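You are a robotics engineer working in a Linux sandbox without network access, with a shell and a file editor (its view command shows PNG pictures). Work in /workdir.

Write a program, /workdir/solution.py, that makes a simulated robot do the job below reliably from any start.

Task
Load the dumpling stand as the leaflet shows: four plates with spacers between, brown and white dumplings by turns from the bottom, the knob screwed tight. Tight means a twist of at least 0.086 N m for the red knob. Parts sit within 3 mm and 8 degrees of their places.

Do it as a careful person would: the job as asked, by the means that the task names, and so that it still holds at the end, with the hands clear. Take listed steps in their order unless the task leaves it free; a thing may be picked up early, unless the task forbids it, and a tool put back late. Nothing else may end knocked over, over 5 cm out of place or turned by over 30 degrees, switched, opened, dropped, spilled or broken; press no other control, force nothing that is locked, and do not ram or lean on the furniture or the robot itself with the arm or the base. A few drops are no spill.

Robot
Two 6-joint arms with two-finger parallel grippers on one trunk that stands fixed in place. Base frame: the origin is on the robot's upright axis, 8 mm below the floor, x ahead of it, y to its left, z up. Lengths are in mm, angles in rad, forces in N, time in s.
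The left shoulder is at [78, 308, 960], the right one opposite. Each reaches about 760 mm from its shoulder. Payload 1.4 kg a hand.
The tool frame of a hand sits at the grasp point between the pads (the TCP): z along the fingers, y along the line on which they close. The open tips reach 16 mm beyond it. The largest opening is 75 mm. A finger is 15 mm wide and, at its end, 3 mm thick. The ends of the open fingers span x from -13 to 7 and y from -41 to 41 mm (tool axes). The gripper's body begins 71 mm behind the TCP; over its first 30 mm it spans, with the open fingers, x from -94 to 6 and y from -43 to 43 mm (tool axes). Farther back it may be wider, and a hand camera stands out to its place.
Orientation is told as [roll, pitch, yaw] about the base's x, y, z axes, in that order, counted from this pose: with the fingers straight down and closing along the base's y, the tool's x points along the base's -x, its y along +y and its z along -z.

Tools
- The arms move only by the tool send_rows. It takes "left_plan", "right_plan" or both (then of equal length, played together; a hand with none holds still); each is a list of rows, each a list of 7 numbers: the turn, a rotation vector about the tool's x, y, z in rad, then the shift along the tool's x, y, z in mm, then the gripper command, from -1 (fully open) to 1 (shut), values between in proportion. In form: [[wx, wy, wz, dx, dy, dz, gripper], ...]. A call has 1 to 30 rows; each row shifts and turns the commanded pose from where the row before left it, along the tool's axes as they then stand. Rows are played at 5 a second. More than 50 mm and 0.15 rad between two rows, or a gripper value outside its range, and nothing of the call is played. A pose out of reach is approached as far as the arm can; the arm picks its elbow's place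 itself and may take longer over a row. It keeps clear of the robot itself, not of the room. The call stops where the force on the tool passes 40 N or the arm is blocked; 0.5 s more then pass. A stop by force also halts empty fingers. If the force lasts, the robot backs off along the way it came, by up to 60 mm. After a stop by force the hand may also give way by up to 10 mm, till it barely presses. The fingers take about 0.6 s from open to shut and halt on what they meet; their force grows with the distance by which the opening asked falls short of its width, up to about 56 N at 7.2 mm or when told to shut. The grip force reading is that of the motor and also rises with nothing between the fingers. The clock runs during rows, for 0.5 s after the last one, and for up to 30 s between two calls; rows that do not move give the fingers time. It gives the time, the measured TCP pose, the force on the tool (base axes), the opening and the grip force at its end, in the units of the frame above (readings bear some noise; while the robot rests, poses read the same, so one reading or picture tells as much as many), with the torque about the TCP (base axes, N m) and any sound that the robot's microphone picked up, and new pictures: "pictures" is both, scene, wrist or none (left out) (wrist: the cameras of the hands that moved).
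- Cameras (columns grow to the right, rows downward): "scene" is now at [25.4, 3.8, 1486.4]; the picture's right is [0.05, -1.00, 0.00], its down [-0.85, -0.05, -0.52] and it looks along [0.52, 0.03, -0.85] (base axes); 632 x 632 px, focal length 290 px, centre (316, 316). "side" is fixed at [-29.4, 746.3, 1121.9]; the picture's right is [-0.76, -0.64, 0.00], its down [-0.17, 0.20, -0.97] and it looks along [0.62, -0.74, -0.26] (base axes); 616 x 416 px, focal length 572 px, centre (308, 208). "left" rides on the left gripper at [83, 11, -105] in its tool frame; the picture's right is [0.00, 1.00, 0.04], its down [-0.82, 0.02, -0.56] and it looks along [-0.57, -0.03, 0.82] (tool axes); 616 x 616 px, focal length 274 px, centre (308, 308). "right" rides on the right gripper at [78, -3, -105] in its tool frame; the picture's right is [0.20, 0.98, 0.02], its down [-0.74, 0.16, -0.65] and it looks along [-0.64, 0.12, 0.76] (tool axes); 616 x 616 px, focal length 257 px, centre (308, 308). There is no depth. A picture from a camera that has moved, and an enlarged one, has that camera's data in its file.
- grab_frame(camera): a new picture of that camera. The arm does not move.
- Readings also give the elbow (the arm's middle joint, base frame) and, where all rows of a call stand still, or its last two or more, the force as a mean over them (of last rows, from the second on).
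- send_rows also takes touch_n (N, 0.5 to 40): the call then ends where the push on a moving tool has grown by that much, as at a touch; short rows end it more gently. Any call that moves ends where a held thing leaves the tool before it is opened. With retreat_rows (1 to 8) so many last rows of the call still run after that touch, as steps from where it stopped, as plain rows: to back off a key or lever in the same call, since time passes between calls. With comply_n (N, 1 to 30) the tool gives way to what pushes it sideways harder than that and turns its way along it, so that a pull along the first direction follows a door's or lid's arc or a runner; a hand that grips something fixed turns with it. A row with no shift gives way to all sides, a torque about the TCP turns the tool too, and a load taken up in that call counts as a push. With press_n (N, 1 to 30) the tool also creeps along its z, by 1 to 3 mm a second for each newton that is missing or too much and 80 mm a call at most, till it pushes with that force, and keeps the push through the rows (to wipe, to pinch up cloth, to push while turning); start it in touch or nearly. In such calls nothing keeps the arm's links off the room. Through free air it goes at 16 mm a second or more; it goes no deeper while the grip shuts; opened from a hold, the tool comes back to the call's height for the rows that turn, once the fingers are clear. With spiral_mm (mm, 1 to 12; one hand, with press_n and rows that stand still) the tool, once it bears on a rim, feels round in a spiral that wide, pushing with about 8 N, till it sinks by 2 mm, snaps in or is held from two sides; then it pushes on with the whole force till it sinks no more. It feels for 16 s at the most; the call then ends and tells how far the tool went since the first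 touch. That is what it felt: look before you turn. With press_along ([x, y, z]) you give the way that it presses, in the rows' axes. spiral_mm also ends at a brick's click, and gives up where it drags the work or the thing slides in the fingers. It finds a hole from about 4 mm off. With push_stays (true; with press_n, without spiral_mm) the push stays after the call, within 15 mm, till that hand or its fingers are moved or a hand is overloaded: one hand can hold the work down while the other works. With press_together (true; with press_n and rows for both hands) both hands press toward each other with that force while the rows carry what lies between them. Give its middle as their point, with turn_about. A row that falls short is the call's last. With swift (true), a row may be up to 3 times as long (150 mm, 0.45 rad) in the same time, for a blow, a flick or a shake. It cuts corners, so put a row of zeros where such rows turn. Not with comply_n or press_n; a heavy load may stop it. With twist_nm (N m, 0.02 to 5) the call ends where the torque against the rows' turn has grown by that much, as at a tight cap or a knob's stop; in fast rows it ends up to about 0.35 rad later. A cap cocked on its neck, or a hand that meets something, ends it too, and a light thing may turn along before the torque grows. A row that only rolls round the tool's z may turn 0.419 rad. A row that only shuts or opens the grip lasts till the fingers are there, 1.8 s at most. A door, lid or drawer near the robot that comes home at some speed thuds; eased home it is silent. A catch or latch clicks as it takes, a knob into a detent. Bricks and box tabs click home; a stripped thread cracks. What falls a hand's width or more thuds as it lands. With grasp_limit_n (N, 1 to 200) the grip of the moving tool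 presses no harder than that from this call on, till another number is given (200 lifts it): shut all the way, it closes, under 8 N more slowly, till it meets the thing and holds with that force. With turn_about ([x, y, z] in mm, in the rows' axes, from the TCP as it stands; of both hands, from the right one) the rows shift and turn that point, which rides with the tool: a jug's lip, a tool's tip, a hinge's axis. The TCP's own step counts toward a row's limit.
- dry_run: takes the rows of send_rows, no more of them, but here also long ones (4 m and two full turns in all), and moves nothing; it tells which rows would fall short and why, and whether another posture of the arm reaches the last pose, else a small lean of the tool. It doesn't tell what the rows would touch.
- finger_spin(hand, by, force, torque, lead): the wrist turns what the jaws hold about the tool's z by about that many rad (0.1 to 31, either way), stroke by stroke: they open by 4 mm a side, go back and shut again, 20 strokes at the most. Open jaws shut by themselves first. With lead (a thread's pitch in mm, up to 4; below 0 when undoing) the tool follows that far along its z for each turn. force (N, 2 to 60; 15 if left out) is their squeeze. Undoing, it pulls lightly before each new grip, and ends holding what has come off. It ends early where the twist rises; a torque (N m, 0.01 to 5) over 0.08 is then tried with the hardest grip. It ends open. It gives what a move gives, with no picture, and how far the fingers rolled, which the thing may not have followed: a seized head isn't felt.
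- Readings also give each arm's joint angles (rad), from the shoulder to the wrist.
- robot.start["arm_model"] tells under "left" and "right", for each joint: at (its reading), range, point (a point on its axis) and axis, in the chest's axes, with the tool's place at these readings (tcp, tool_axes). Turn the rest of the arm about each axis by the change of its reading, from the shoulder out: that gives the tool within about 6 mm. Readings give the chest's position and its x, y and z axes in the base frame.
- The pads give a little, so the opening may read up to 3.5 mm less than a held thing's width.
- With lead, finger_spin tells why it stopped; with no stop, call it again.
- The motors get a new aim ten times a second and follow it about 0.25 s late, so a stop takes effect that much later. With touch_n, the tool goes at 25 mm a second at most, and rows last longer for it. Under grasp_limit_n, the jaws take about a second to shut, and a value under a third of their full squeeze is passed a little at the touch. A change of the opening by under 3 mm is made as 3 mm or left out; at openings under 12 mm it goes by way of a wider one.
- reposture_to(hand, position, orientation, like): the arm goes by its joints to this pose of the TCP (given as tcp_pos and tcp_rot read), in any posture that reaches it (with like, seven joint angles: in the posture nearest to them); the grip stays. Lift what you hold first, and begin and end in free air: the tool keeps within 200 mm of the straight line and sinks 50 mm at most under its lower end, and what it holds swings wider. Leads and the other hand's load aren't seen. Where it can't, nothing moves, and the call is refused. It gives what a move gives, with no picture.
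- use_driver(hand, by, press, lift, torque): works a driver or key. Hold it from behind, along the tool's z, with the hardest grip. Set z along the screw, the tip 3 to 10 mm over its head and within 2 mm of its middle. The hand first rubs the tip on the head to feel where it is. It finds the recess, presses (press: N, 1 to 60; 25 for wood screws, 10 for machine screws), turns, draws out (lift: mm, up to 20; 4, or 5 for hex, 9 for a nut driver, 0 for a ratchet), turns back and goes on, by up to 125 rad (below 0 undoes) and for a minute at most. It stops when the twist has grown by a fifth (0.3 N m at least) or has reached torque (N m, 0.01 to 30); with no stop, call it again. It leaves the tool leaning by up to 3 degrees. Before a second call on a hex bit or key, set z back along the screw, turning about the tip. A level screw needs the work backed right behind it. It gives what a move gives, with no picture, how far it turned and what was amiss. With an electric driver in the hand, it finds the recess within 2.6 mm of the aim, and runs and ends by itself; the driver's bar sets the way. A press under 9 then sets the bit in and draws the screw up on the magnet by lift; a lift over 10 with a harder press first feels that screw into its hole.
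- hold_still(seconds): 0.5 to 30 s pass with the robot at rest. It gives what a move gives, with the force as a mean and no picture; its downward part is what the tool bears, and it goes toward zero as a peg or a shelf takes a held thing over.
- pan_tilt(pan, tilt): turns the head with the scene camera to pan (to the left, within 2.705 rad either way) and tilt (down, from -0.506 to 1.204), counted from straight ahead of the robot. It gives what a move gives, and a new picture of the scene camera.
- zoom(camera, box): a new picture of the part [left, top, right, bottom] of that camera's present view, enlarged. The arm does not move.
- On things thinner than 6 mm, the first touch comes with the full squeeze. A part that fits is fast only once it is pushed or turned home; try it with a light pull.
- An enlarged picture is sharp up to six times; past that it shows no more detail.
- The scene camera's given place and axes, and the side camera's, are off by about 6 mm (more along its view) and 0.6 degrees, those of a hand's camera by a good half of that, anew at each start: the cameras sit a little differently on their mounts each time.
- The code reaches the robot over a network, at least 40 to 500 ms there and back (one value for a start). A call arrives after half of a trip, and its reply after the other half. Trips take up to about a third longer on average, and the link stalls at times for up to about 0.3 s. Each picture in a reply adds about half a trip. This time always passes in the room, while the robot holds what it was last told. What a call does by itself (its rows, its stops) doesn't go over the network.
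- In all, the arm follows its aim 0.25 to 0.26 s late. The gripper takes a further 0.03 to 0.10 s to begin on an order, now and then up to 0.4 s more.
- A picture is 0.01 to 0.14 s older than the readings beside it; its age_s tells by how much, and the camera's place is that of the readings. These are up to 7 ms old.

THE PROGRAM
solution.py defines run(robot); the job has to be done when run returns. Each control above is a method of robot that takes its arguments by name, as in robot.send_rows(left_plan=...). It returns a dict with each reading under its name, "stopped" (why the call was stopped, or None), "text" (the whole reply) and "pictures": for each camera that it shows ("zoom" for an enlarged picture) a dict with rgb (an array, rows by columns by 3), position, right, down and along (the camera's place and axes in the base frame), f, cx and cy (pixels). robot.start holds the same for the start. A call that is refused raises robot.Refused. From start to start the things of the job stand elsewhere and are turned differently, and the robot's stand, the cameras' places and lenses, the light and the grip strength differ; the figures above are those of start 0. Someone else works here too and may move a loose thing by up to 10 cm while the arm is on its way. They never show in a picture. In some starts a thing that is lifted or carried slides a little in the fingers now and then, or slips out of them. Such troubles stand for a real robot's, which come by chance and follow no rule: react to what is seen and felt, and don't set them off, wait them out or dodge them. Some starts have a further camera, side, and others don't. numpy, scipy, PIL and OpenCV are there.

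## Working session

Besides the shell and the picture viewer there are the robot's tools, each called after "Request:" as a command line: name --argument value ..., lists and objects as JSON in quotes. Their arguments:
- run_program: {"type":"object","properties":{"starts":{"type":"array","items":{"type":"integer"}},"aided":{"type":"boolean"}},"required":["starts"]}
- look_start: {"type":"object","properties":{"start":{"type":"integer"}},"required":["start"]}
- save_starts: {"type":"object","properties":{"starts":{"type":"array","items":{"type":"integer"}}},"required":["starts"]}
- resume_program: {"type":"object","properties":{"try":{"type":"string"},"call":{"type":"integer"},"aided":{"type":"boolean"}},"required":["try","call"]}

Start 0 reads:
time_s: 0.0
left_tcp_pos: [287.0, 426.0, 981.2]
left_tcp_rot: [0.009, 0.002, 0.002]
left_ft_force: [0.4, 0.3, 0.4]
left_moment: [0.0, -0.01, 0.03]
left_finger_gap: 74.9
left_gripper_force: 0.0
left_joint angles: [-0.431, 0.098, 0.0, 1.717, 1.323, 1.58, -0.429]
left_elbow: [102.1, 319.1, 1223.0]
right_tcp_pos: [234.6, -493.8, 1014.0]
right_tcp_rot: [-0.012, -0.004, -0.002]
right_ft_force: [0.5, -0.2, 0.3]
right_moment: [0.04, -0.02, 0.0]
right_finger_gap: 74.9
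right_gripper_force: 0.1
right_joint angles: [-0.721, 0.073, 0.0, 1.614, 1.445, 1.578, -0.719]
right_elbow: [89.9, -326.1, 1223.1]
chest position: [0.1, 0.0, 960.0]
chest axes: [[1.0, -0.0001, 0.0], [0.0001, 1.0, 0.0], [0.0, 0.0, 1.0]]
head pan, tilt: [0.054, 1.019]
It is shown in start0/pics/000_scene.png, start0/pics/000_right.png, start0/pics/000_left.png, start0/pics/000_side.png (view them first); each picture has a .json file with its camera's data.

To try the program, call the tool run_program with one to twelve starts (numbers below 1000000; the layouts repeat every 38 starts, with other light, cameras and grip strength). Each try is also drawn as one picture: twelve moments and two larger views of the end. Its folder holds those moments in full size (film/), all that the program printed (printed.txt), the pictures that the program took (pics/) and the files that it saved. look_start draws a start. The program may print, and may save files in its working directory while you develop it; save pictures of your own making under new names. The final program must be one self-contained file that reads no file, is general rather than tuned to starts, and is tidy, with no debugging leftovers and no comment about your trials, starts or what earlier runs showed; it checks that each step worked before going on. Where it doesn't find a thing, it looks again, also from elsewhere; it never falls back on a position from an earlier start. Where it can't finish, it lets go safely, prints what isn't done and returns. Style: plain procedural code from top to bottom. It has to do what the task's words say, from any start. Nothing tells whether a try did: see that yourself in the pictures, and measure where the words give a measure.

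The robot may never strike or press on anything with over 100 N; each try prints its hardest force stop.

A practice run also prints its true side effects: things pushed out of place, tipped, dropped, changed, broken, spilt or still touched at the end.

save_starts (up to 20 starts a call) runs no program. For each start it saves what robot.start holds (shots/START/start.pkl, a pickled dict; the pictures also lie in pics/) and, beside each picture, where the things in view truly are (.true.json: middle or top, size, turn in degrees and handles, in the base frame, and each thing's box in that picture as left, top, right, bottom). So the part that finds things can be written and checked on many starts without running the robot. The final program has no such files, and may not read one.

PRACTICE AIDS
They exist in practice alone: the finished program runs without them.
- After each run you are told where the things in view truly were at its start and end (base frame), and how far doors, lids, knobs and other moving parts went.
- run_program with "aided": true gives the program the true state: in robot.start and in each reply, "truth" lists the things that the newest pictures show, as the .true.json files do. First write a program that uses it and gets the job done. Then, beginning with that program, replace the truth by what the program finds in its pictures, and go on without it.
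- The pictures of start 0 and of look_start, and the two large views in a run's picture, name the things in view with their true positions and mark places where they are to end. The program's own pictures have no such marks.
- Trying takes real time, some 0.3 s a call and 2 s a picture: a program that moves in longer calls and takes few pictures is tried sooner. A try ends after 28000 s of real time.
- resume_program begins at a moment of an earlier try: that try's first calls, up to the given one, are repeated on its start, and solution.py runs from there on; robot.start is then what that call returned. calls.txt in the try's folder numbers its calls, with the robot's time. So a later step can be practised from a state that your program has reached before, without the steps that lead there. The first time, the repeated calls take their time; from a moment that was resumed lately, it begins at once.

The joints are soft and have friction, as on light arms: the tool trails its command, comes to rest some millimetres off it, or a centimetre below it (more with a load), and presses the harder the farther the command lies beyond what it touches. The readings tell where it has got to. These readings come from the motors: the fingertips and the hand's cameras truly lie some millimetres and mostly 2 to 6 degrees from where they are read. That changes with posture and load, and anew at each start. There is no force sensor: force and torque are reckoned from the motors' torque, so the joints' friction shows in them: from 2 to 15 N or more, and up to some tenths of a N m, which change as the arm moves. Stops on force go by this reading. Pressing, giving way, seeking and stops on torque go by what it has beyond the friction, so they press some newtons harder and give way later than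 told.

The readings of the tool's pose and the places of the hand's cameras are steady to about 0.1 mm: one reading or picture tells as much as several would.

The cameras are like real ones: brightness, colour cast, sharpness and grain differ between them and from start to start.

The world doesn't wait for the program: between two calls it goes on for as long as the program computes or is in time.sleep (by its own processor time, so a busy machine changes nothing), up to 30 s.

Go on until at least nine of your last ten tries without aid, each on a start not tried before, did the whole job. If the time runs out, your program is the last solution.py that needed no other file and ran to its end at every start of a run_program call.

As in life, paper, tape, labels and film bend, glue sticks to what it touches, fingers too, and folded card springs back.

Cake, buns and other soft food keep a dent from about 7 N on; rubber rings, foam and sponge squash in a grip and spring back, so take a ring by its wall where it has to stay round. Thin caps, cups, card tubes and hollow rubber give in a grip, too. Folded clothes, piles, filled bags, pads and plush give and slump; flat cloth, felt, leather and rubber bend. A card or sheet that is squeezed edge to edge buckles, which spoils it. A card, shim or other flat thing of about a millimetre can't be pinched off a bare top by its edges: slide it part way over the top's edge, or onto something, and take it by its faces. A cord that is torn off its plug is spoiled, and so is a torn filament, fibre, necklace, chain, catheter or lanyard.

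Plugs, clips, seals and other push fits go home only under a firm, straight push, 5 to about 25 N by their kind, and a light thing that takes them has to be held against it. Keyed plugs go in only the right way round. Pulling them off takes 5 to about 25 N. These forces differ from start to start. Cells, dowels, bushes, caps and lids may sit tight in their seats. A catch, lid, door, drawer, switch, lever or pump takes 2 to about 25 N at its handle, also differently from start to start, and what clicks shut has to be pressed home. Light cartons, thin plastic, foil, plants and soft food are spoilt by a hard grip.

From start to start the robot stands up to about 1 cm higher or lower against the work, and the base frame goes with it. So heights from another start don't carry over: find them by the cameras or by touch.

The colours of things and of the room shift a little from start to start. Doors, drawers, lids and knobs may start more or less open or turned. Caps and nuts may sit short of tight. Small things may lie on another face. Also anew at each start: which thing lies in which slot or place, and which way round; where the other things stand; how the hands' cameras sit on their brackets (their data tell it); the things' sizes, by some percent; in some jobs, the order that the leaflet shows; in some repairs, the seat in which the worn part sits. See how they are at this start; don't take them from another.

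```bash
cd /workdir; ls -laR . | head -50; for f in start0/pics/*.json; do echo $f; cat $f; echo; done; nproc; free -g
```

```text
.:
total 16
drwxr-xr-x  4 agent agent 4096 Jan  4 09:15 .
drwxr-xr-x 22 root  root  4096 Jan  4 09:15 ..
drwxr-xr-x  2 agent agent 4096 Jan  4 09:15 pics
drwxr-xr-x  3 agent agent 4096 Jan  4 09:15 start0

./pics:
total 8
drwxr-xr-x 2 agent agent 4096 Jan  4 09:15 .
drwxr-xr-x 4 agent agent 4096 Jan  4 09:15 ..

./start0:
total 12
drwxr-xr-x 3 agent agent 4096 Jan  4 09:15 .
drwxr-xr-x 4 agent agent 4096 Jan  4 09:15 ..
drwxr-xr-x 2 agent agent 4096 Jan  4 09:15 pics

./start0/pics:
total 1780
drwxr-xr-x 2 agent agent   4096 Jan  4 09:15 .
drwxr-xr-x 3 agent agent   4096 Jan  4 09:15 ..
-rw-r--r-- 1 agent agent    195 Jan  1  1970 000_left.json
-rw-r--r-- 1 agent agent 454584 Jan  1  1970 000_left.png
-rw-r--r-- 1 agent agent    197 Jan  1  1970 000_right.json
-rw-r--r-- 1 agent agent 457161 Jan  1  1970 000_right.png
-rw-r--r-- 1 agent agent    193 Jan  1  1970 000_scene.json
-rw-r--r-- 1 agent agent 550245 Jan  1  1970 000_scene.png
-rw-r--r-- 1 agent agent    197 Jan  1  1970 000_side.json
-rw-r--r-- 1 agent agent 330592 Jan  1  1970 000_side.png
start0/pics/000_left.json
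{"position": [204.9, 434.8, 1086.6], "right": [-0.0004, 0.9995, -0.0304], "down": [0.827, 0.0174, 0.562], "along": [0.5623, -0.025, -0.8266], "f": 273.8, "cx": 308.0, "cy": 308.0, "age_s": 0.105}
start0/pics/000_right.json
{"position": [155.4, -495.8, 1117.9], "right": [-0.1968, 0.9799, -0.0306], "down": [0.7383, 0.1687, 0.653], "along": [0.6451, 0.1059, -0.7568], "f": 256.6, "cx": 308.0, "cy": 308.0, "age_s": 0.085}
start0/pics/000_scene.json
{"position": [25.4, 3.8, 1486.4], "right": [0.0539, -0.9985, 0.0], "down": [-0.8503, -0.0459, -0.5243], "along": [0.5236, 0.0283, -0.8515], "f": 289.8, "cx": 316.0, "cy": 316.0, "age_s": 0.076}
start0/pics/000_side.json
{"position": [-29.4, 746.3, 1121.9], "right": [-0.7644, -0.6447, 0.0], "down": [-0.1684, 0.1997, -0.9653], "along": [0.6223, -0.7379, -0.2612], "f": 571.5, "cx": 308.0, "cy": 208.0, "age_s": 0.098}
2
               total        used        free      shared  buff/cache   available
Mem:               3           0           3           0           0           3
Swap:              0           0           0
```

View /workdir/start0/pics/000_scene.png

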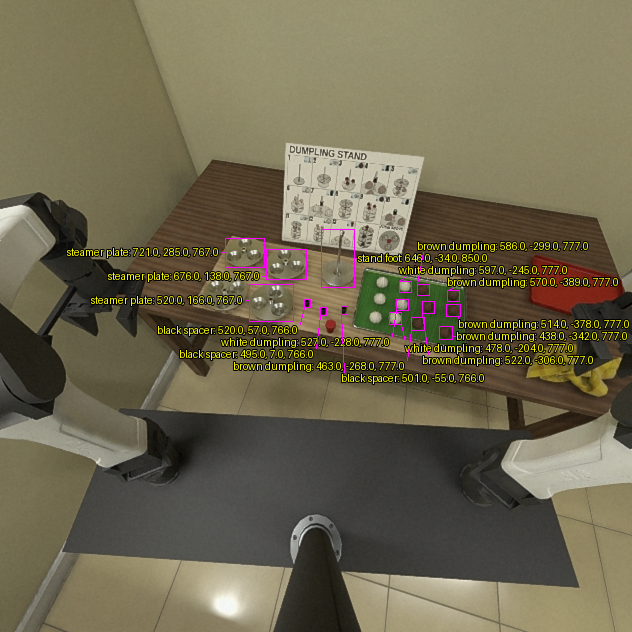

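View /workdir/start0/pics/000_right.png

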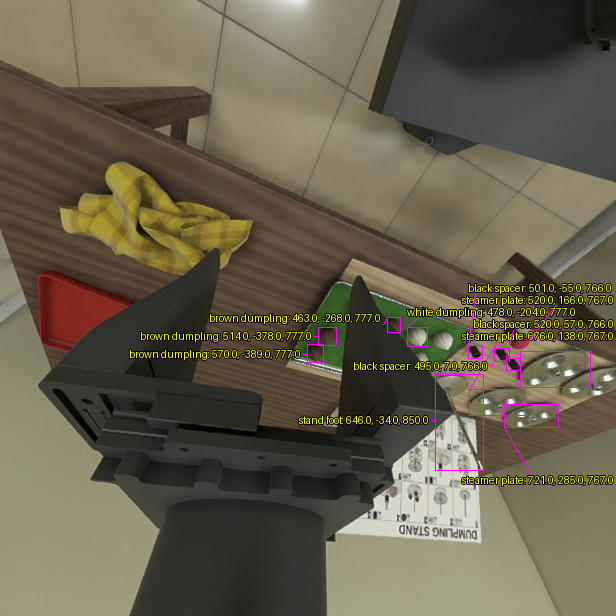

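View /workdir/start0/pics/000_left.png

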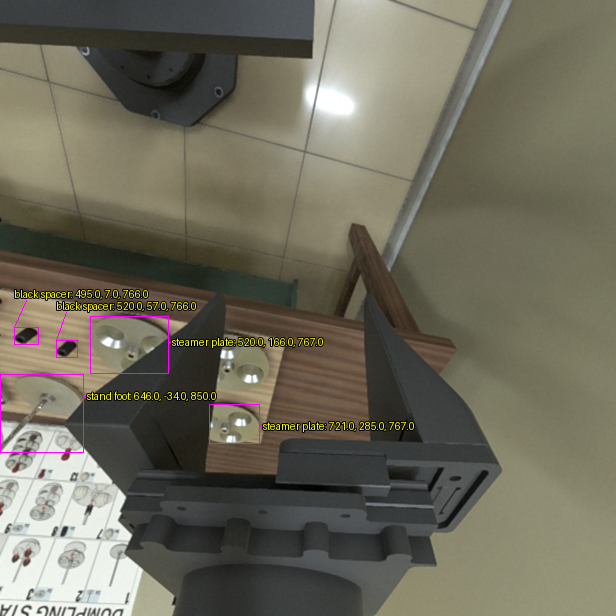

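View /workdir/start0/pics/000_side.png

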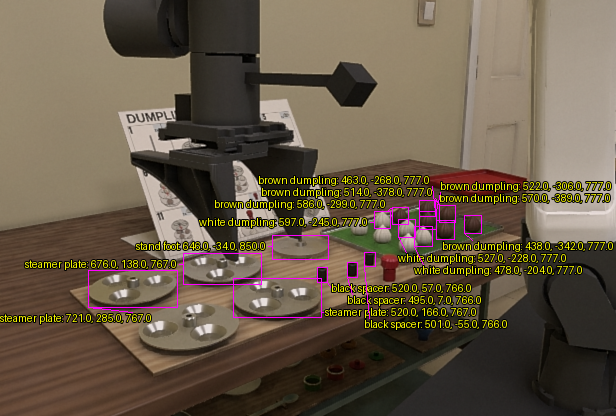

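```bash
cd /workdir; cat > solution.py <<'EOF'
import numpy as np
from PIL import Image
def run(robot):
    s=robot.start
    print({k:(v if k not in('pictures',) else list(v)) for k,v in s.items()})
    for i,b in enumerate([[275,130,430,285],[280,135,360,215],[345,140,425,220],[275,185,355,265],[340,185,420,265],[195,225,305,335],[290,225,400,335],[350,250,470,370]]):
        r=robot.zoom(camera='scene',box=b)
        p=r['pictures']['zoom']
        print({k:v for k,v in p.items() if k!='rgb'},p['rgb'].shape)
        Image.fromarray(p['rgb']).save(f'z{i}.png')
    print(r['text'])
EOF
```

```text
(no output)
```

Request:
run_program --starts '[0]' --aided true

```text
start 0: the program ran to its end; ended at 4 s after 8 calls; force stops 0; side effects: none; picture: runs/001_start0/film.png
truly, at the start (base frame, mm): stand foot middle [646.0, -34.0, 850.0], turned 178.0 degrees; steamer plate middle [676.0, 138.0, 767.0], turned -137.0 degrees; brown dumpling middle [570.0, -389.0, 777.0], turned -153.0 degrees; brown dumpling middle [514.0, -378.0, 777.0], turned 159.0 degrees; brown dumpling middle [438.0, -342.0, 777.0], turned 162.0 degrees; black spacer middle [520.0, 57.0, 766.0], turned 19.0 degrees; steamer plate middle [721.0, 285.0, 767.0], turned 97.0 degrees; white dumpling middle [597.0, -245.0, 777.0], turned -151.0 degrees; white dumpling middle [527.0, -228.0, 777.0], turned -138.0 degrees; white dumpling middle [478.0, -204.0, 777.0], turned -9.0 degrees; black spacer middle [495.0, 7.0, 766.0], turned -2.0 degrees; steamer plate middle [520.0, 166.0, 767.0], turned 74.0 degrees; brown dumpling middle [586.0, -299.0, 777.0], turned -153.0 degrees; brown dumpling middle [522.0, -306.0, 777.0], turned -134.0 degrees; brown dumpling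 middle [463.0, -268.0, 777.0], turned 32.0 degrees; black spacer middle [501.0, -55.0, 766.0], turned 27.0 degrees
truly, at the end (base frame, mm): stand foot middle [646.0, -34.0, 850.0], turned 178.0 degrees; steamer plate middle [676.0, 138.0, 767.0], turned -137.0 degrees; brown dumpling middle [570.0, -389.0, 777.0], turned -153.0 degrees; brown dumpling middle [514.0, -378.0, 777.0], turned 159.0 degrees; brown dumpling middle [438.0, -342.0, 777.0], turned 162.0 degrees; black spacer middle [520.0, 57.0, 766.0], turned 19.0 degrees; steamer plate middle [721.0, 285.0, 767.0], turned 97.0 degrees; white dumpling middle [597.0, -245.0, 777.0], turned -151.0 degrees; white dumpling middle [527.0, -228.0, 777.0], turned -138.0 degrees; white dumpling middle [478.0, -204.0, 777.0], turned -9.0 degrees; black spacer middle [495.0, 7.0, 766.0], turned -2.0 degrees; steamer plate middle [520.0, 166.0, 767.0], turned 74.0 degrees; brown dumpling middle [586.0, -299.0, 777.0], turned -153.0 degrees; brown dumpling middle [522.0, -306.0, 777.0], turned -134.0 degrees; brown dumpling middle [463.0, -268.0, 777.0], turned 32.0 degrees; black spacer middle [501.0, -55.0, 766.0], turned 27.0 degrees
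0], [89.6, -326.0, 263.3], [277.6, -491.3, 294.4], [307.8, -517.9, 220.8], [278.2, -492.2, 185.1]], 'axis': [[0.0, 0.0, 1.0], [0.6604, 0.7509, 0.0], [0.0, 0.0, 0.0], [0.6604, 0.7509, 0.0], [0.6604, 0.7509, 0.0], [-0.7509, 0.6604, -0.0096], [0.0028, -0.0114, -0.9999]], 'slides': [False, False, False, False, False, False, False], 'tcp': [234.6, -493.7, 54.0], 'tool_axes': [[-1.0, 0.0016, -0.0028], [0.0017, 0.9999, -0.0114], [0.0028, -0.0114, -0.9999]]}}}
{'position': array([  25.4,    3.8, 1486.4]), 'right': array([ 0.054 , -0.9985,  0.    ]), 'down': array([-0.8503, -0.046 , -0.5243]), 'along': array([ 0.5236,  0.0283, -0.8515]), 'f': 1181.6, 'cx': 167.2, 'cy': 758.4, 'age_s': 0.093} (632, 632, 3)
{'position': array([  25.4,    3.8, 1486.4]), 'right': array([ 0.054 , -0.9985,  0.    ]), 'down': array([-0.8503, -0.046 , -0.5243]), 'along': array([ 0.5236,  0.0283, -0.8515]), 'f': 2289.3, 'cx': 284.4, 'cy': 1429.9, 'age_s': 0.094} (632, 632, 3)
{'position': array([  25.4,    3.8, 1486.4]), 'right': array([ 0.054 , -0.9985,  0.    ]), 'down': array([-0.8503, -0.046 , -0.5243]), 'along': array([ 0.5236,  0.0283, -0.8515]), 'f': 2289.3, 'cx': -229.1, 'cy': 1390.4, 'age_s': 0.102} (632, 632, 3)
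{'position': array([  25.4,    3.8, 1486.4]), 'right': array([ 0.054 , -0.9985,  0.    ]), 'down': array([-0.8503, -0.046 , -0.5243]), 'along': array([ 0.5236,  0.0283, -0.8515]), 'f': 2289.3, 'cx': 323.9, 'cy': 1034.9, 'age_s': 0.077} (632, 632, 3)
{'position': array([  25.4,    3.8, 1486.4]), 'right': array([ 0.054 , -0.9985,  0.    ]), 'down': array([-0.8503, -0.046 , -0.5243]), 'along': array([ 0.5236,  0.0283, -0.8515]), 'f': 2289.3, 'cx': -189.6, 'cy': 1034.9, 'age_s': 0.078} (632, 632, 3)
{'position': array([  25.4,    3.8, 1486.4]), 'right': array([ 0.054 , -0.9985,  0.    ]), 'down': array([-0.8503, -0.046 , -0.5243]), 'along': array([ 0.5236,  0.0283, -0.8515]), 'f': 1665.0, 'cx': 695.2, 'cy': 522.8, 'age_s': 0.079} (632, 632, 3)
{'position': array([  25.4,    3.8, 1486.4]), 'right': array([ 0.054 , -0.9985,  0.    ]), 'down': array([-0.8503, -0.046 , -0.5243]), 'along': array([ 0.5236,  0.0283, -0.8515]), 'f': 1665.0, 'cx': 149.4, 'cy': 522.8, 'age_s': 0.1} (632, 632, 3)
{'position': array([  25.4,    3.8, 1486.4]), 'right': array([ 0.054 , -0.9985,  0.    ]), 'down': array([-0.8503, -0.046 , -0.5243]), 'along': array([ 0.5236,  0.0283, -0.8515]), 'f': 1526.2, 'cx': -179.1, 'cy': 347.6, 'age_s': 0.075} (632, 632, 3)
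5.27 times; it has an f, cx and cy of its own
```

Request:
save_starts --starts '[0,1,2,3,4,5,6,7,8,9,10,11,12,13,14,15,16,17,18,19]'

```text
shots/0: start.pkl, pics/000_scene.true.json, pics/000_right.true.json, pics/000_left.true.json, pics/000_side.true.json
shots/1: start.pkl, pics/000_scene.true.json, pics/000_right.true.json, pics/000_left.true.json, pics/000_side.true.json
shots/2: start.pkl, pics/000_scene.true.json, pics/000_right.true.json, pics/000_left.true.json, pics/000_side.true.json
shots/3: start.pkl, pics/000_scene.true.json, pics/000_right.true.json, pics/000_left.true.json, pics/000_side.true.json
shots/4: start.pkl, pics/000_scene.true.json, pics/000_right.true.json, pics/000_left.true.json, pics/000_side.true.json
shots/5: start.pkl, pics/000_scene.true.json, pics/000_right.true.json, pics/000_left.true.json, pics/000_side.true.json
shots/6: start.pkl, pics/000_scene.true.json, pics/000_right.true.json, pics/000_left.true.json, pics/000_side.true.json
shots/7: start.pkl, pics/000_scene.true.json, pics/000_right.true.json, pics/000_left.true.json, pics/000_side.true.json
shots/8: start.pkl, pics/000_scene.true.json, pics/000_right.true.json, pics/000_left.true.json, pics/000_side.true.json
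shots/9: start.pkl, pics/000_scene.true.json, pics/000_right.true.json, pics/000_left.true.json, pics/000_side.true.json
shots/10: start.pkl, pics/000_scene.true.json, pics/000_right.true.json, pics/000_left.true.json, pics/000_side.true.json
shots/11: start.pkl, pics/000_scene.true.json, pics/000_right.true.json, pics/000_left.true.json, pics/000_side.true.json
shots/12: start.pkl, pics/000_scene.true.json, pics/000_right.true.json, pics/000_left.true.json, pics/000_side.true.json
shots/13: start.pkl, pics/000_scene.true.json, pics/000_right.true.json, pics/000_left.true.json, pics/000_side.true.json
shots/14: start.pkl, pics/000_scene.true.json, pics/000_right.true.json, pics/000_left.true.json, pics/000_side.true.json
shots/15: start.pkl, pics/000_scene.true.json, pics/000_right.true.json, pics/000_left.true.json, pics/000_side.true.json
shots/16: start.pkl, pics/000_scene.true.json, pics/000_right.true.json, pics/000_left.true.json, pics/000_side.true.json
shots/17: start.pkl, pics/000_scene.true.json, pics/000_right.true.json, pics/000_left.true.json, pics/000_side.true.json
shots/18: start.pkl, pics/000_scene.true.json, pics/000_right.true.json, pics/000_left.true.json, pics/000_side.true.json
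shots/19: start.pkl, pics/000_scene.true.json, pics/000_right.true.json, pics/000_left.true.json, pics/000_side.true.json
```

```bash
cd /workdir; ls -R runs/001_start0 | head -60; cat runs/001_start0/printed.txt | head -c 9000; echo; cat runs/001_start0/calls.txt; cat shots/0/pics/000_scene.true.json
```

```text
runs/001_start0:
calls.txt
film
film.png
pics
printed.txt
solution.py
z0.png
z1.png
z2.png
z3.png
z4.png
z5.png
z6.png
z7.png

runs/001_start0/film:
00_0s.png
01_0s.png
02_0s.png
03_0s.png
04_0s.png
05_0s.png
06_4s.png
07_4s.png
08_4s.png
09_4s.png
10_4s.png
11_4s.png

runs/001_start0/pics:
000_left.json
000_left.png
000_right.json
000_right.png
000_scene.json
000_scene.png
000_side.json
000_side.png
001_zoom.json
001_zoom.png
002_zoom.json
002_zoom.png
003_zoom.json
003_zoom.png
004_zoom.json
004_zoom.png
005_zoom.json
005_zoom.png
006_zoom.json
006_zoom.png
007_zoom.json
007_zoom.png
008_zoom.json
008_zoom.png
{'stopped': None, 'text': 'time_s: 0.0\nleft_tcp_pos: [287.0, 426.0, 981.2]\nleft_tcp_rot: [0.009, 0.002, 0.002]\nleft_ft_force: [0.4, 0.3, 0.4]\nleft_moment: [0.0, -0.01, 0.03]\nleft_finger_gap: 74.9\nleft_gripper_force: 0.0\nleft_joint angles: [-0.431, 0.098, 0.0, 1.717, 1.323, 1.58, -0.429]\nleft_elbow: [102.1, 319.1, 1223.0]\nright_tcp_pos: [234.6, -493.8, 1014.0]\nright_tcp_rot: [-0.012, -0.004, -0.002]\nright_ft_force: [0.5, -0.2, 0.3]\nright_moment: [0.04, -0.02, 0.0]\nright_finger_gap: 74.9\nright_gripper_force: 0.1\nright_joint angles: [-0.721, 0.073, 0.0, 1.614, 1.445, 1.578, -0.719]\nright_elbow: [89.9, -326.1, 1223.1]\nchest position: [0.1, 0.0, 960.0]\nchest axes: [[1.0, -0.0001, 0.0], [0.0001, 1.0, 0.0], [0.0, 0.0, 1.0]]\nhead pan, tilt: [0.054, 1.019]', 'time_s': 0.0, 'left_tcp_pos': [287.0, 426.0, 981.2], 'left_tcp_rot': [0.009, 0.002,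 0.002], 'left_ft_force': [0.4, 0.3, 0.4], 'left_moment': [0.0, -0.01, 0.03], 'left_finger_gap': 74.9, 'left_gripper_force': 0.0, 'left_joint angles': [-0.431, 0.098, 0.0, 1.717, 1.323, 1.58, -0.429], 'left_elbow': [102.1, 319.1, 1223.0], 'right_tcp_pos': [234.6, -493.8, 1014.0], 'right_tcp_rot': [-0.012, -0.004, -0.002], 'right_ft_force': [0.5, -0.2, 0.3], 'right_moment': [0.04, -0.02, 0.0], 'right_finger_gap': 74.9, 'right_gripper_force': 0.1, 'right_joint angles': [-0.721, 0.073, 0.0, 1.614, 1.445, 1.578, -0.719], 'right_elbow': [89.9, -326.1, 1223.1], 'chest position': [0.1, 0.0, 960.0], 'chest axes': [[1.0, -0.0001, 0.0], [0.0001, 1.0, 0.0], [0.0, 0.0, 1.0]], 'head pan, tilt': [0.054, 1.019], 'truth': [{'name': 'stand foot', 'centre': [646.0, -34.0, 850.0], 'size': [109.0, 106.0, 189.0], 'yaw': 178.0, 'tilt': 0, 'foot_top_z': [755.0, 944.0]}, {'name': 'steamer plate', 'centre': [676.0, 138.0, 767.0], 'size': [132.0, 134.0, 23.0], 'yaw': -137.0, 'tilt': 0, 'foot_top_z': [755.0, 778.0]}, {'name': 'brown dumpling', 'centre': [570.0, -389.0, 777.0], 'size': [35.0, 33.0, 36.0], 'yaw': -153.0, 'tilt': 0, 'foot_top_z': [759.0, 795.0]}, {'name': 'brown dumpling', 'centre': [514.0, -378.0, 777.0], 'size': [35.0, 33.0, 36.0], 'yaw': 159.0, 'tilt': 0, 'foot_top_z': [759.0, 795.0]}, {'name': 'brown dumpling', 'centre': [438.0, -342.0, 777.0], 'size': [35.0, 33.0, 36.0], 'yaw': 162.0, 'tilt': 0, 'foot_top_z': [759.0, 795.0]}, {'name': 'black spacer', 'centre': [520.0, 57.0, 766.0], 'size': [17.0, 17.0, 21.0], 'yaw': 19.0, 'tilt': 0, 'foot_top_z': [755.0, 776.0]}, {'name': 'steamer plate', 'centre': [721.0, 285.0, 767.0], 'size': [132.0, 134.0, 23.0], 'yaw': 97.0, 'tilt': 0, 'foot_top_z': [755.0, 778.0]}, {'name': 'white dumpling', 'centre': [597.0, -245.0, 777.0], 'size': [35.0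, 33.0, 36.0], 'yaw': -151.0, 'tilt': 0, 'foot_top_z': [759.0, 795.0]}, {'name': 'white dumpling', 'centre': [527.0, -228.0, 777.0], 'size': [35.0, 33.0, 36.0], 'yaw': -138.0, 'tilt': 0, 'foot_top_z': [759.0, 795.0]}, {'name': 'white dumpling', 'centre': [478.0, -204.0, 777.0], 'size': [35.0, 33.0, 36.0], 'yaw': -9.0, 'tilt': 0, 'foot_top_z': [759.0, 795.0]}, {'name': 'black spacer', 'centre': [495.0, 7.0, 766.0], 'size': [17.0, 17.0, 21.0], 'yaw': -2.0, 'tilt': 0, 'foot_top_z': [755.0, 776.0]}, {'name': 'steamer plate', 'centre': [520.0, 166.0, 767.0], 'size': [132.0, 134.0, 23.0], 'yaw': 74.0, 'tilt': 0, 'foot_top_z': [755.0, 778.0]}, {'name': 'brown dumpling', 'centre': [586.0, -299.0, 777.0], 'size': [35.0, 33.0, 36.0], 'yaw': -153.0, 'tilt': 0, 'foot_top_z': [759.0, 795.0]}, {'name': 'brown dumpling', 'centre': [522.0, -306.0, 777.0], 'size': [35.0, 33.0, 36.0], 'yaw': -134.0, 'tilt': 0, 'foot_top_z': [759.0, 795.0]}, {'name': 'brown dumpling', 'centre': [463.0, -268.0, 777.0], 'size': [35.0, 33.0, 36.0], 'yaw': 32.0, 'tilt': 0, 'foot_top_z': [759.0, 795.0]}, {'name': 'black spacer', 'centre': [501.0, -55.0, 766.0], 'size': [17.0, 17.0, 21.0], 'yaw': 27.0, 'tilt': 0, 'foot_top_z': [755.0, 776.0]}], 'pictures': ['scene', 'right', 'left', 'side'], 'arm_model': {'left': {'at': [-0.43179, 0.09861, 0.0, 1.71723, 1.32331, 1.5797, -0.42953], 'range': [[-2.58309, 3.01942], [-1.53589, 2.05949], [0.0, 0.0], [0.03491, 3.05433], [-1.53589, 1.53589], [0.03491, 3.10669], [-2.05949, 2.05949]], 'point': [[60.0, 300.0, -40.9], [78.2, 308.3, 0.0], [78.2, 308.3, 0.0], [101.8, 319.2, 262.7], [330.9, 424.8, 261.5], [366.9, 441.4, 187.6], [331.0, 425.2, 152.2]], 'axis': [[0.0, 0.0, -1.0], [-0.4185, 0.9082, 0.0], [0.0, 0.0, 0.0], [-0.4185, 0.9082, 0.0], [-0.4185, 0.9082, 0.0], [0.9082, 0.4185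, 0.0025], [0.0015, -0.009, 1.0]], 'slides': [False, False, False, False, False, False, False], 'tcp': [286.8, 426.3, 21.3], 'tool_axes': [[-1.0, -0.0023, 0.0014], [-0.0023, 1.0, 0.009], [-0.0015, 0.009, -1.0]]}, 'right': {'at': [-0.72134, 0.07365, 0.0, 1.61373, 1.44461, 1.5776, -0.71977], 'range': [[-2.58309, 3.01942], [-1.53589, 2.05949], [0.0, 0.0], [0.03491, 3.05433], [-1.53589, 1.53589], [0.03491, 3.10669], [-2.05949, 2.05949]], 'point': [[60.0, -300.0, -40.9], [75.0, -313.2, 0.0], [75.0, -313.2, 0.0], [89.6, -326.0, 263.3], [277.6, -491.3, 294.4], [307.8, -517.9, 220.8], [278.2, -492.2, 185.1]], 'axis': [[0.0, 0.0, 1.0], [0.6604, 0.7509, 0.0], [0.0, 0.0, 0.0], [0.6604, 0.7509, 0.0], [0.6604, 0.7509, 0.0], [-0.7509, 0.6604, -0.0096], [0.0028, -0.0114, -0.9999]], 'slides': [False, False, False, False, False, False, False], 'tcp': [234.6, -493.7, 54.0], 'tool_axes': [[-1.0, 0.0016, -0.0028], [0.0017, 0.9999, -0.0114], [0.0028, -0.0114, -0.9999]]}}}
{'position': array([  25.4,    3.8, 1486.4]), 'right': array([ 0.054 , -0.9985,  0.    ]), 'down': array([-0.8503, -0.046 , -0.5243]), 'along': array([ 0.5236,  0.0283, -0.8515]), 'f': 1181.6, 'cx': 167.2, 'cy': 758.4, 'age_s': 0.093} (632, 632, 3)
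{'position': array([  25.4,    3.8, 1486.4]), 'right': array([ 0.054 , -0.9985,  0.    ]), 'down': array([-0.8503, -0.046 , -0.5243]), 'along': array([ 0.5236,  0.0283, -0.8515]), 'f': 2289.3, 'cx': 284.4, 'cy': 1429.9, 'age_s': 0.094} (632, 632, 3)
{'position': array([  25.4,    3.8, 1486.4]), 'right': array([ 0.054 , -0.9985,  0.    ]), 'down': array([-0.8503, -0.046 , -0.5243]), 'along': array([ 0.5236,  0.0283, -0.8515]), 'f': 2289.3, 'cx': -229.1, 'cy': 1390.4, 'age_s': 0.102} (632, 632, 3)
{'position': array([  25.4,    3.8, 1486.4]), 'right': array([ 0.054 , -0.9985,  0.    ]), 'down': array([-0.8503, -0.046 , -0.5243]), 'along': array([ 0.5236,  0.0283, -0.8515]), 'f': 2289.3, 'cx': 323.9, 'cy': 1034.9, 'age_s': 0.077} (632, 632, 3)
{'position': array([  25.4,    3.8, 1486.4]), 'right': array([ 0.054 , -0.9985,  0.    ]), 'down': array([-0.8503, -0.046 , -0.5243]), 'along': array([ 0.5236,  0.0283, -0.8515]), 'f': 2289.3, 'cx': -189.6, 'cy': 1034.9, 'age_s': 0.078} (632, 632, 3)
{'position': array([  25.4,    3.8, 1486.4]), 'right': array([ 0.054 , -0.9985,  0.    ]), 'down': array([-0.8503, -0.046 , -0.5243]), 'along': array([ 0.5236,  0.0283, -0.8515]), 'f': 1665.0, 'cx': 695.2, 'cy': 522.8, 'age_s': 0.079} (632, 632, 3)
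{'position': array([  25.4,    3.8, 1486.4]), 'right': array([ 0.054 , -0.9985,  0.    ]), 'down': array([-0.8503, -0.046 , -0.5243]), 'along': array([ 0.5236,  0.0283, -0.8515]), 'f': 1665.0, 'cx': 149.4, 'cy': 522.8, 'age_s': 0.1} (632, 632, 3)
{'position': array([  25.4,    3.8, 1486.4]), 'right': array([ 0.054 , -0.9985,  0.    ]), 'down': array([-0.8503, -0.046 , -0.5243]), 'along': array([ 0.5236,  0.0283, -0.8515]), 'f': 1526.2, 'cx': -179.1, 'cy': 347.6, 'age_s': 0.075} (632, 632, 3)
5.27 times; it has an f, cx and cy of its own

1 0.1 s zoom
2 0.7 s zoom
3 1.2 s zoom
4 1.7 s zoom
5 2.2 s zoom
6 2.7 s zoom
7 3.2 s zoom
8 3.8 s zoom
{"time_s": 0.0, "things": [{"name": "stand foot", "centre": [646.0, -34.0, 850.0], "size": [109.0, 106.0, 189.0], "yaw": 178.0, "tilt": 0, "foot_top_z": [755.0, 944.0], "box": [321, 229, 354, 287]}, {"name": "steamer plate", "centre": [676.0, 138.0, 767.0], "size": [132.0, 134.0, 23.0], "yaw": -137.0, "tilt": 0, "foot_top_z": [755.0, 778.0], "box": [266, 249, 306, 279]}, {"name": "brown dumpling", "centre": [570.0, -389.0, 777.0], "size": [35.0, 33.0, 36.0], "yaw": -153.0, "tilt": 0, "foot_top_z": [759.0, 795.0], "box": [447, 290, 459, 301]}, {"name": "brown dumpling", "centre": [514.0, -378.0, 777.0], "size": [35.0, 33.0, 36.0], "yaw": 159.0, "tilt": 0, "foot_top_z": [759.0, 795.0], "box": [446, 304, 460, 316]}, {"name": "brown dumpling", "centre": [438.0, -342.0, 777.0], "size": [35.0, 33.0, 36.0], "yaw": 162.0, "tilt": 0, "foot_top_z": [759.0, 795.0], "box": [439, 326, 452, 339]}, {"name": "black spacer", "centre": [520.0, 57.0, 766.0], "size": [17.0, 17.0, 21.0], "yaw": 19.0, "tilt": 0, "foot_top_z": [755.0, 776.0], "box": [304, 299, 310, 307]}, {"name": "steamer plate", "centre": [721.0, 285.0, 767.0], "size": [132.0, 134.0, 23.0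], "yaw": 97.0, "tilt": 0, "foot_top_z": [755.0, 778.0], "box": [225, 238, 264, 267]}, {"name": "white dumpling", "centre": [597.0, -245.0, 777.0], "size": [35.0, 33.0, 36.0], "yaw": -151.0, "tilt": 0, "foot_top_z": [759.0, 795.0], "box": [399, 281, 411, 292]}, {"name": "white dumpling", "centre": [527.0, -228.0, 777.0], "size": [35.0, 33.0, 36.0], "yaw": -138.0, "tilt": 0, "foot_top_z": [759.0, 795.0], "box": [396, 299, 408, 310]}, {"name": "white dumpling", "centre": [478.0, -204.0, 777.0], "size": [35.0, 33.0, 36.0], "yaw": -9.0, "tilt": 0, "foot_top_z": [759.0, 795.0], "box": [389, 312, 401, 324]}, {"name": "black spacer", "centre": [495.0, 7.0, 766.0], "size": [17.0, 17.0, 21.0], "yaw": -2.0, "tilt": 0, "foot_top_z": [755.0, 776.0], "box": [320, 307, 326, 315]}, {"name": "steamer plate", "centre": [520.0, 166.0, 767.0], "size": [132.0, 134.0, 23.0], "yaw": 74.0, "tilt": 0, "foot_top_z": [755.0, 778.0], "box": [249, 284, 293, 321]}, {"name": "brown dumpling", "centre": [586.0, -299.0, 777.0], "size": [35.0, 33.0, 36.0], "yaw": -153.0, "tilt": 0, "foot_top_z": [759.0, 795.0], "box": [417, 284, 429, 295]}, {"name": "brown dumpling", "centre": [522.0, -306.0, 777.0], "size": [35.0, 33.0, 36.0], "yaw": -134.0, "tilt": 0, "foot_top_z": [759.0, 795.0], "box": [422, 301, 434, 313]}, {"name": "brown dumpling", "centre": [463.0, -268.0, 777.0], "size": [35.0, 33.0, 36.0], "yaw": 32.0, "tilt": 0, "foot_top_z": [759.0, 795.0], "box": [411, 317, 424, 330]}, {"name": "black spacer", "centre": [501.0, -55.0, 766.0], "size": [17.0, 17.0, 21.0], "yaw": 27.0, "tilt": 0, "foot_top_z": [755.0, 776.0], "box": [341, 306, 347, 314]}]}
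```

View /workdir/runs/001_start0/z0.png

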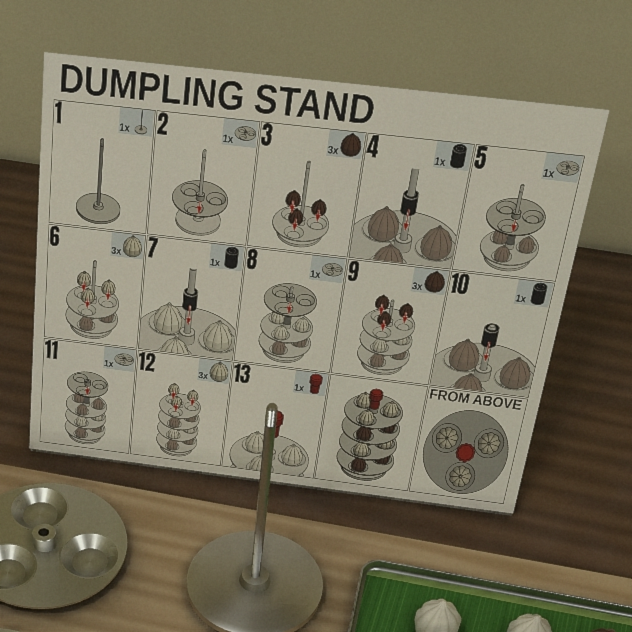

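```bash
cd /workdir; cat > mont.py <<'EOF'
import sys
from PIL import Image, ImageDraw
out=sys.argv[1]; cols=int(sys.argv[2]); sz=int(sys.argv[3]); fs=sys.argv[4:]
ims=[Image.open(f).convert('RGB') for f in fs]
rows=(len(ims)+cols-1)//cols
h=max(int(sz*i.height/i.width) for i in ims)
M=Image.new('RGB',(cols*sz,rows*h))
for k,i in enumerate(ims):
    j=i.resize((sz,int(sz*i.height/i.width)),Image.LANCZOS)
    d=ImageDraw.Draw(j); d.text((3,3),'/'.join(fs[k].split('/')[-3:]),fill=(255,255,0))
    M.paste(j,((k%cols)*sz,(k//cols)*h))
M.save(out)
EOF
python3 mont.py pics/m.png 2 632 runs/001_start0/z[1-4].png;python3 mont.py pics/m2.png 3 632 runs/001_start0/z[5-7].png
```

```text
(no output)
```

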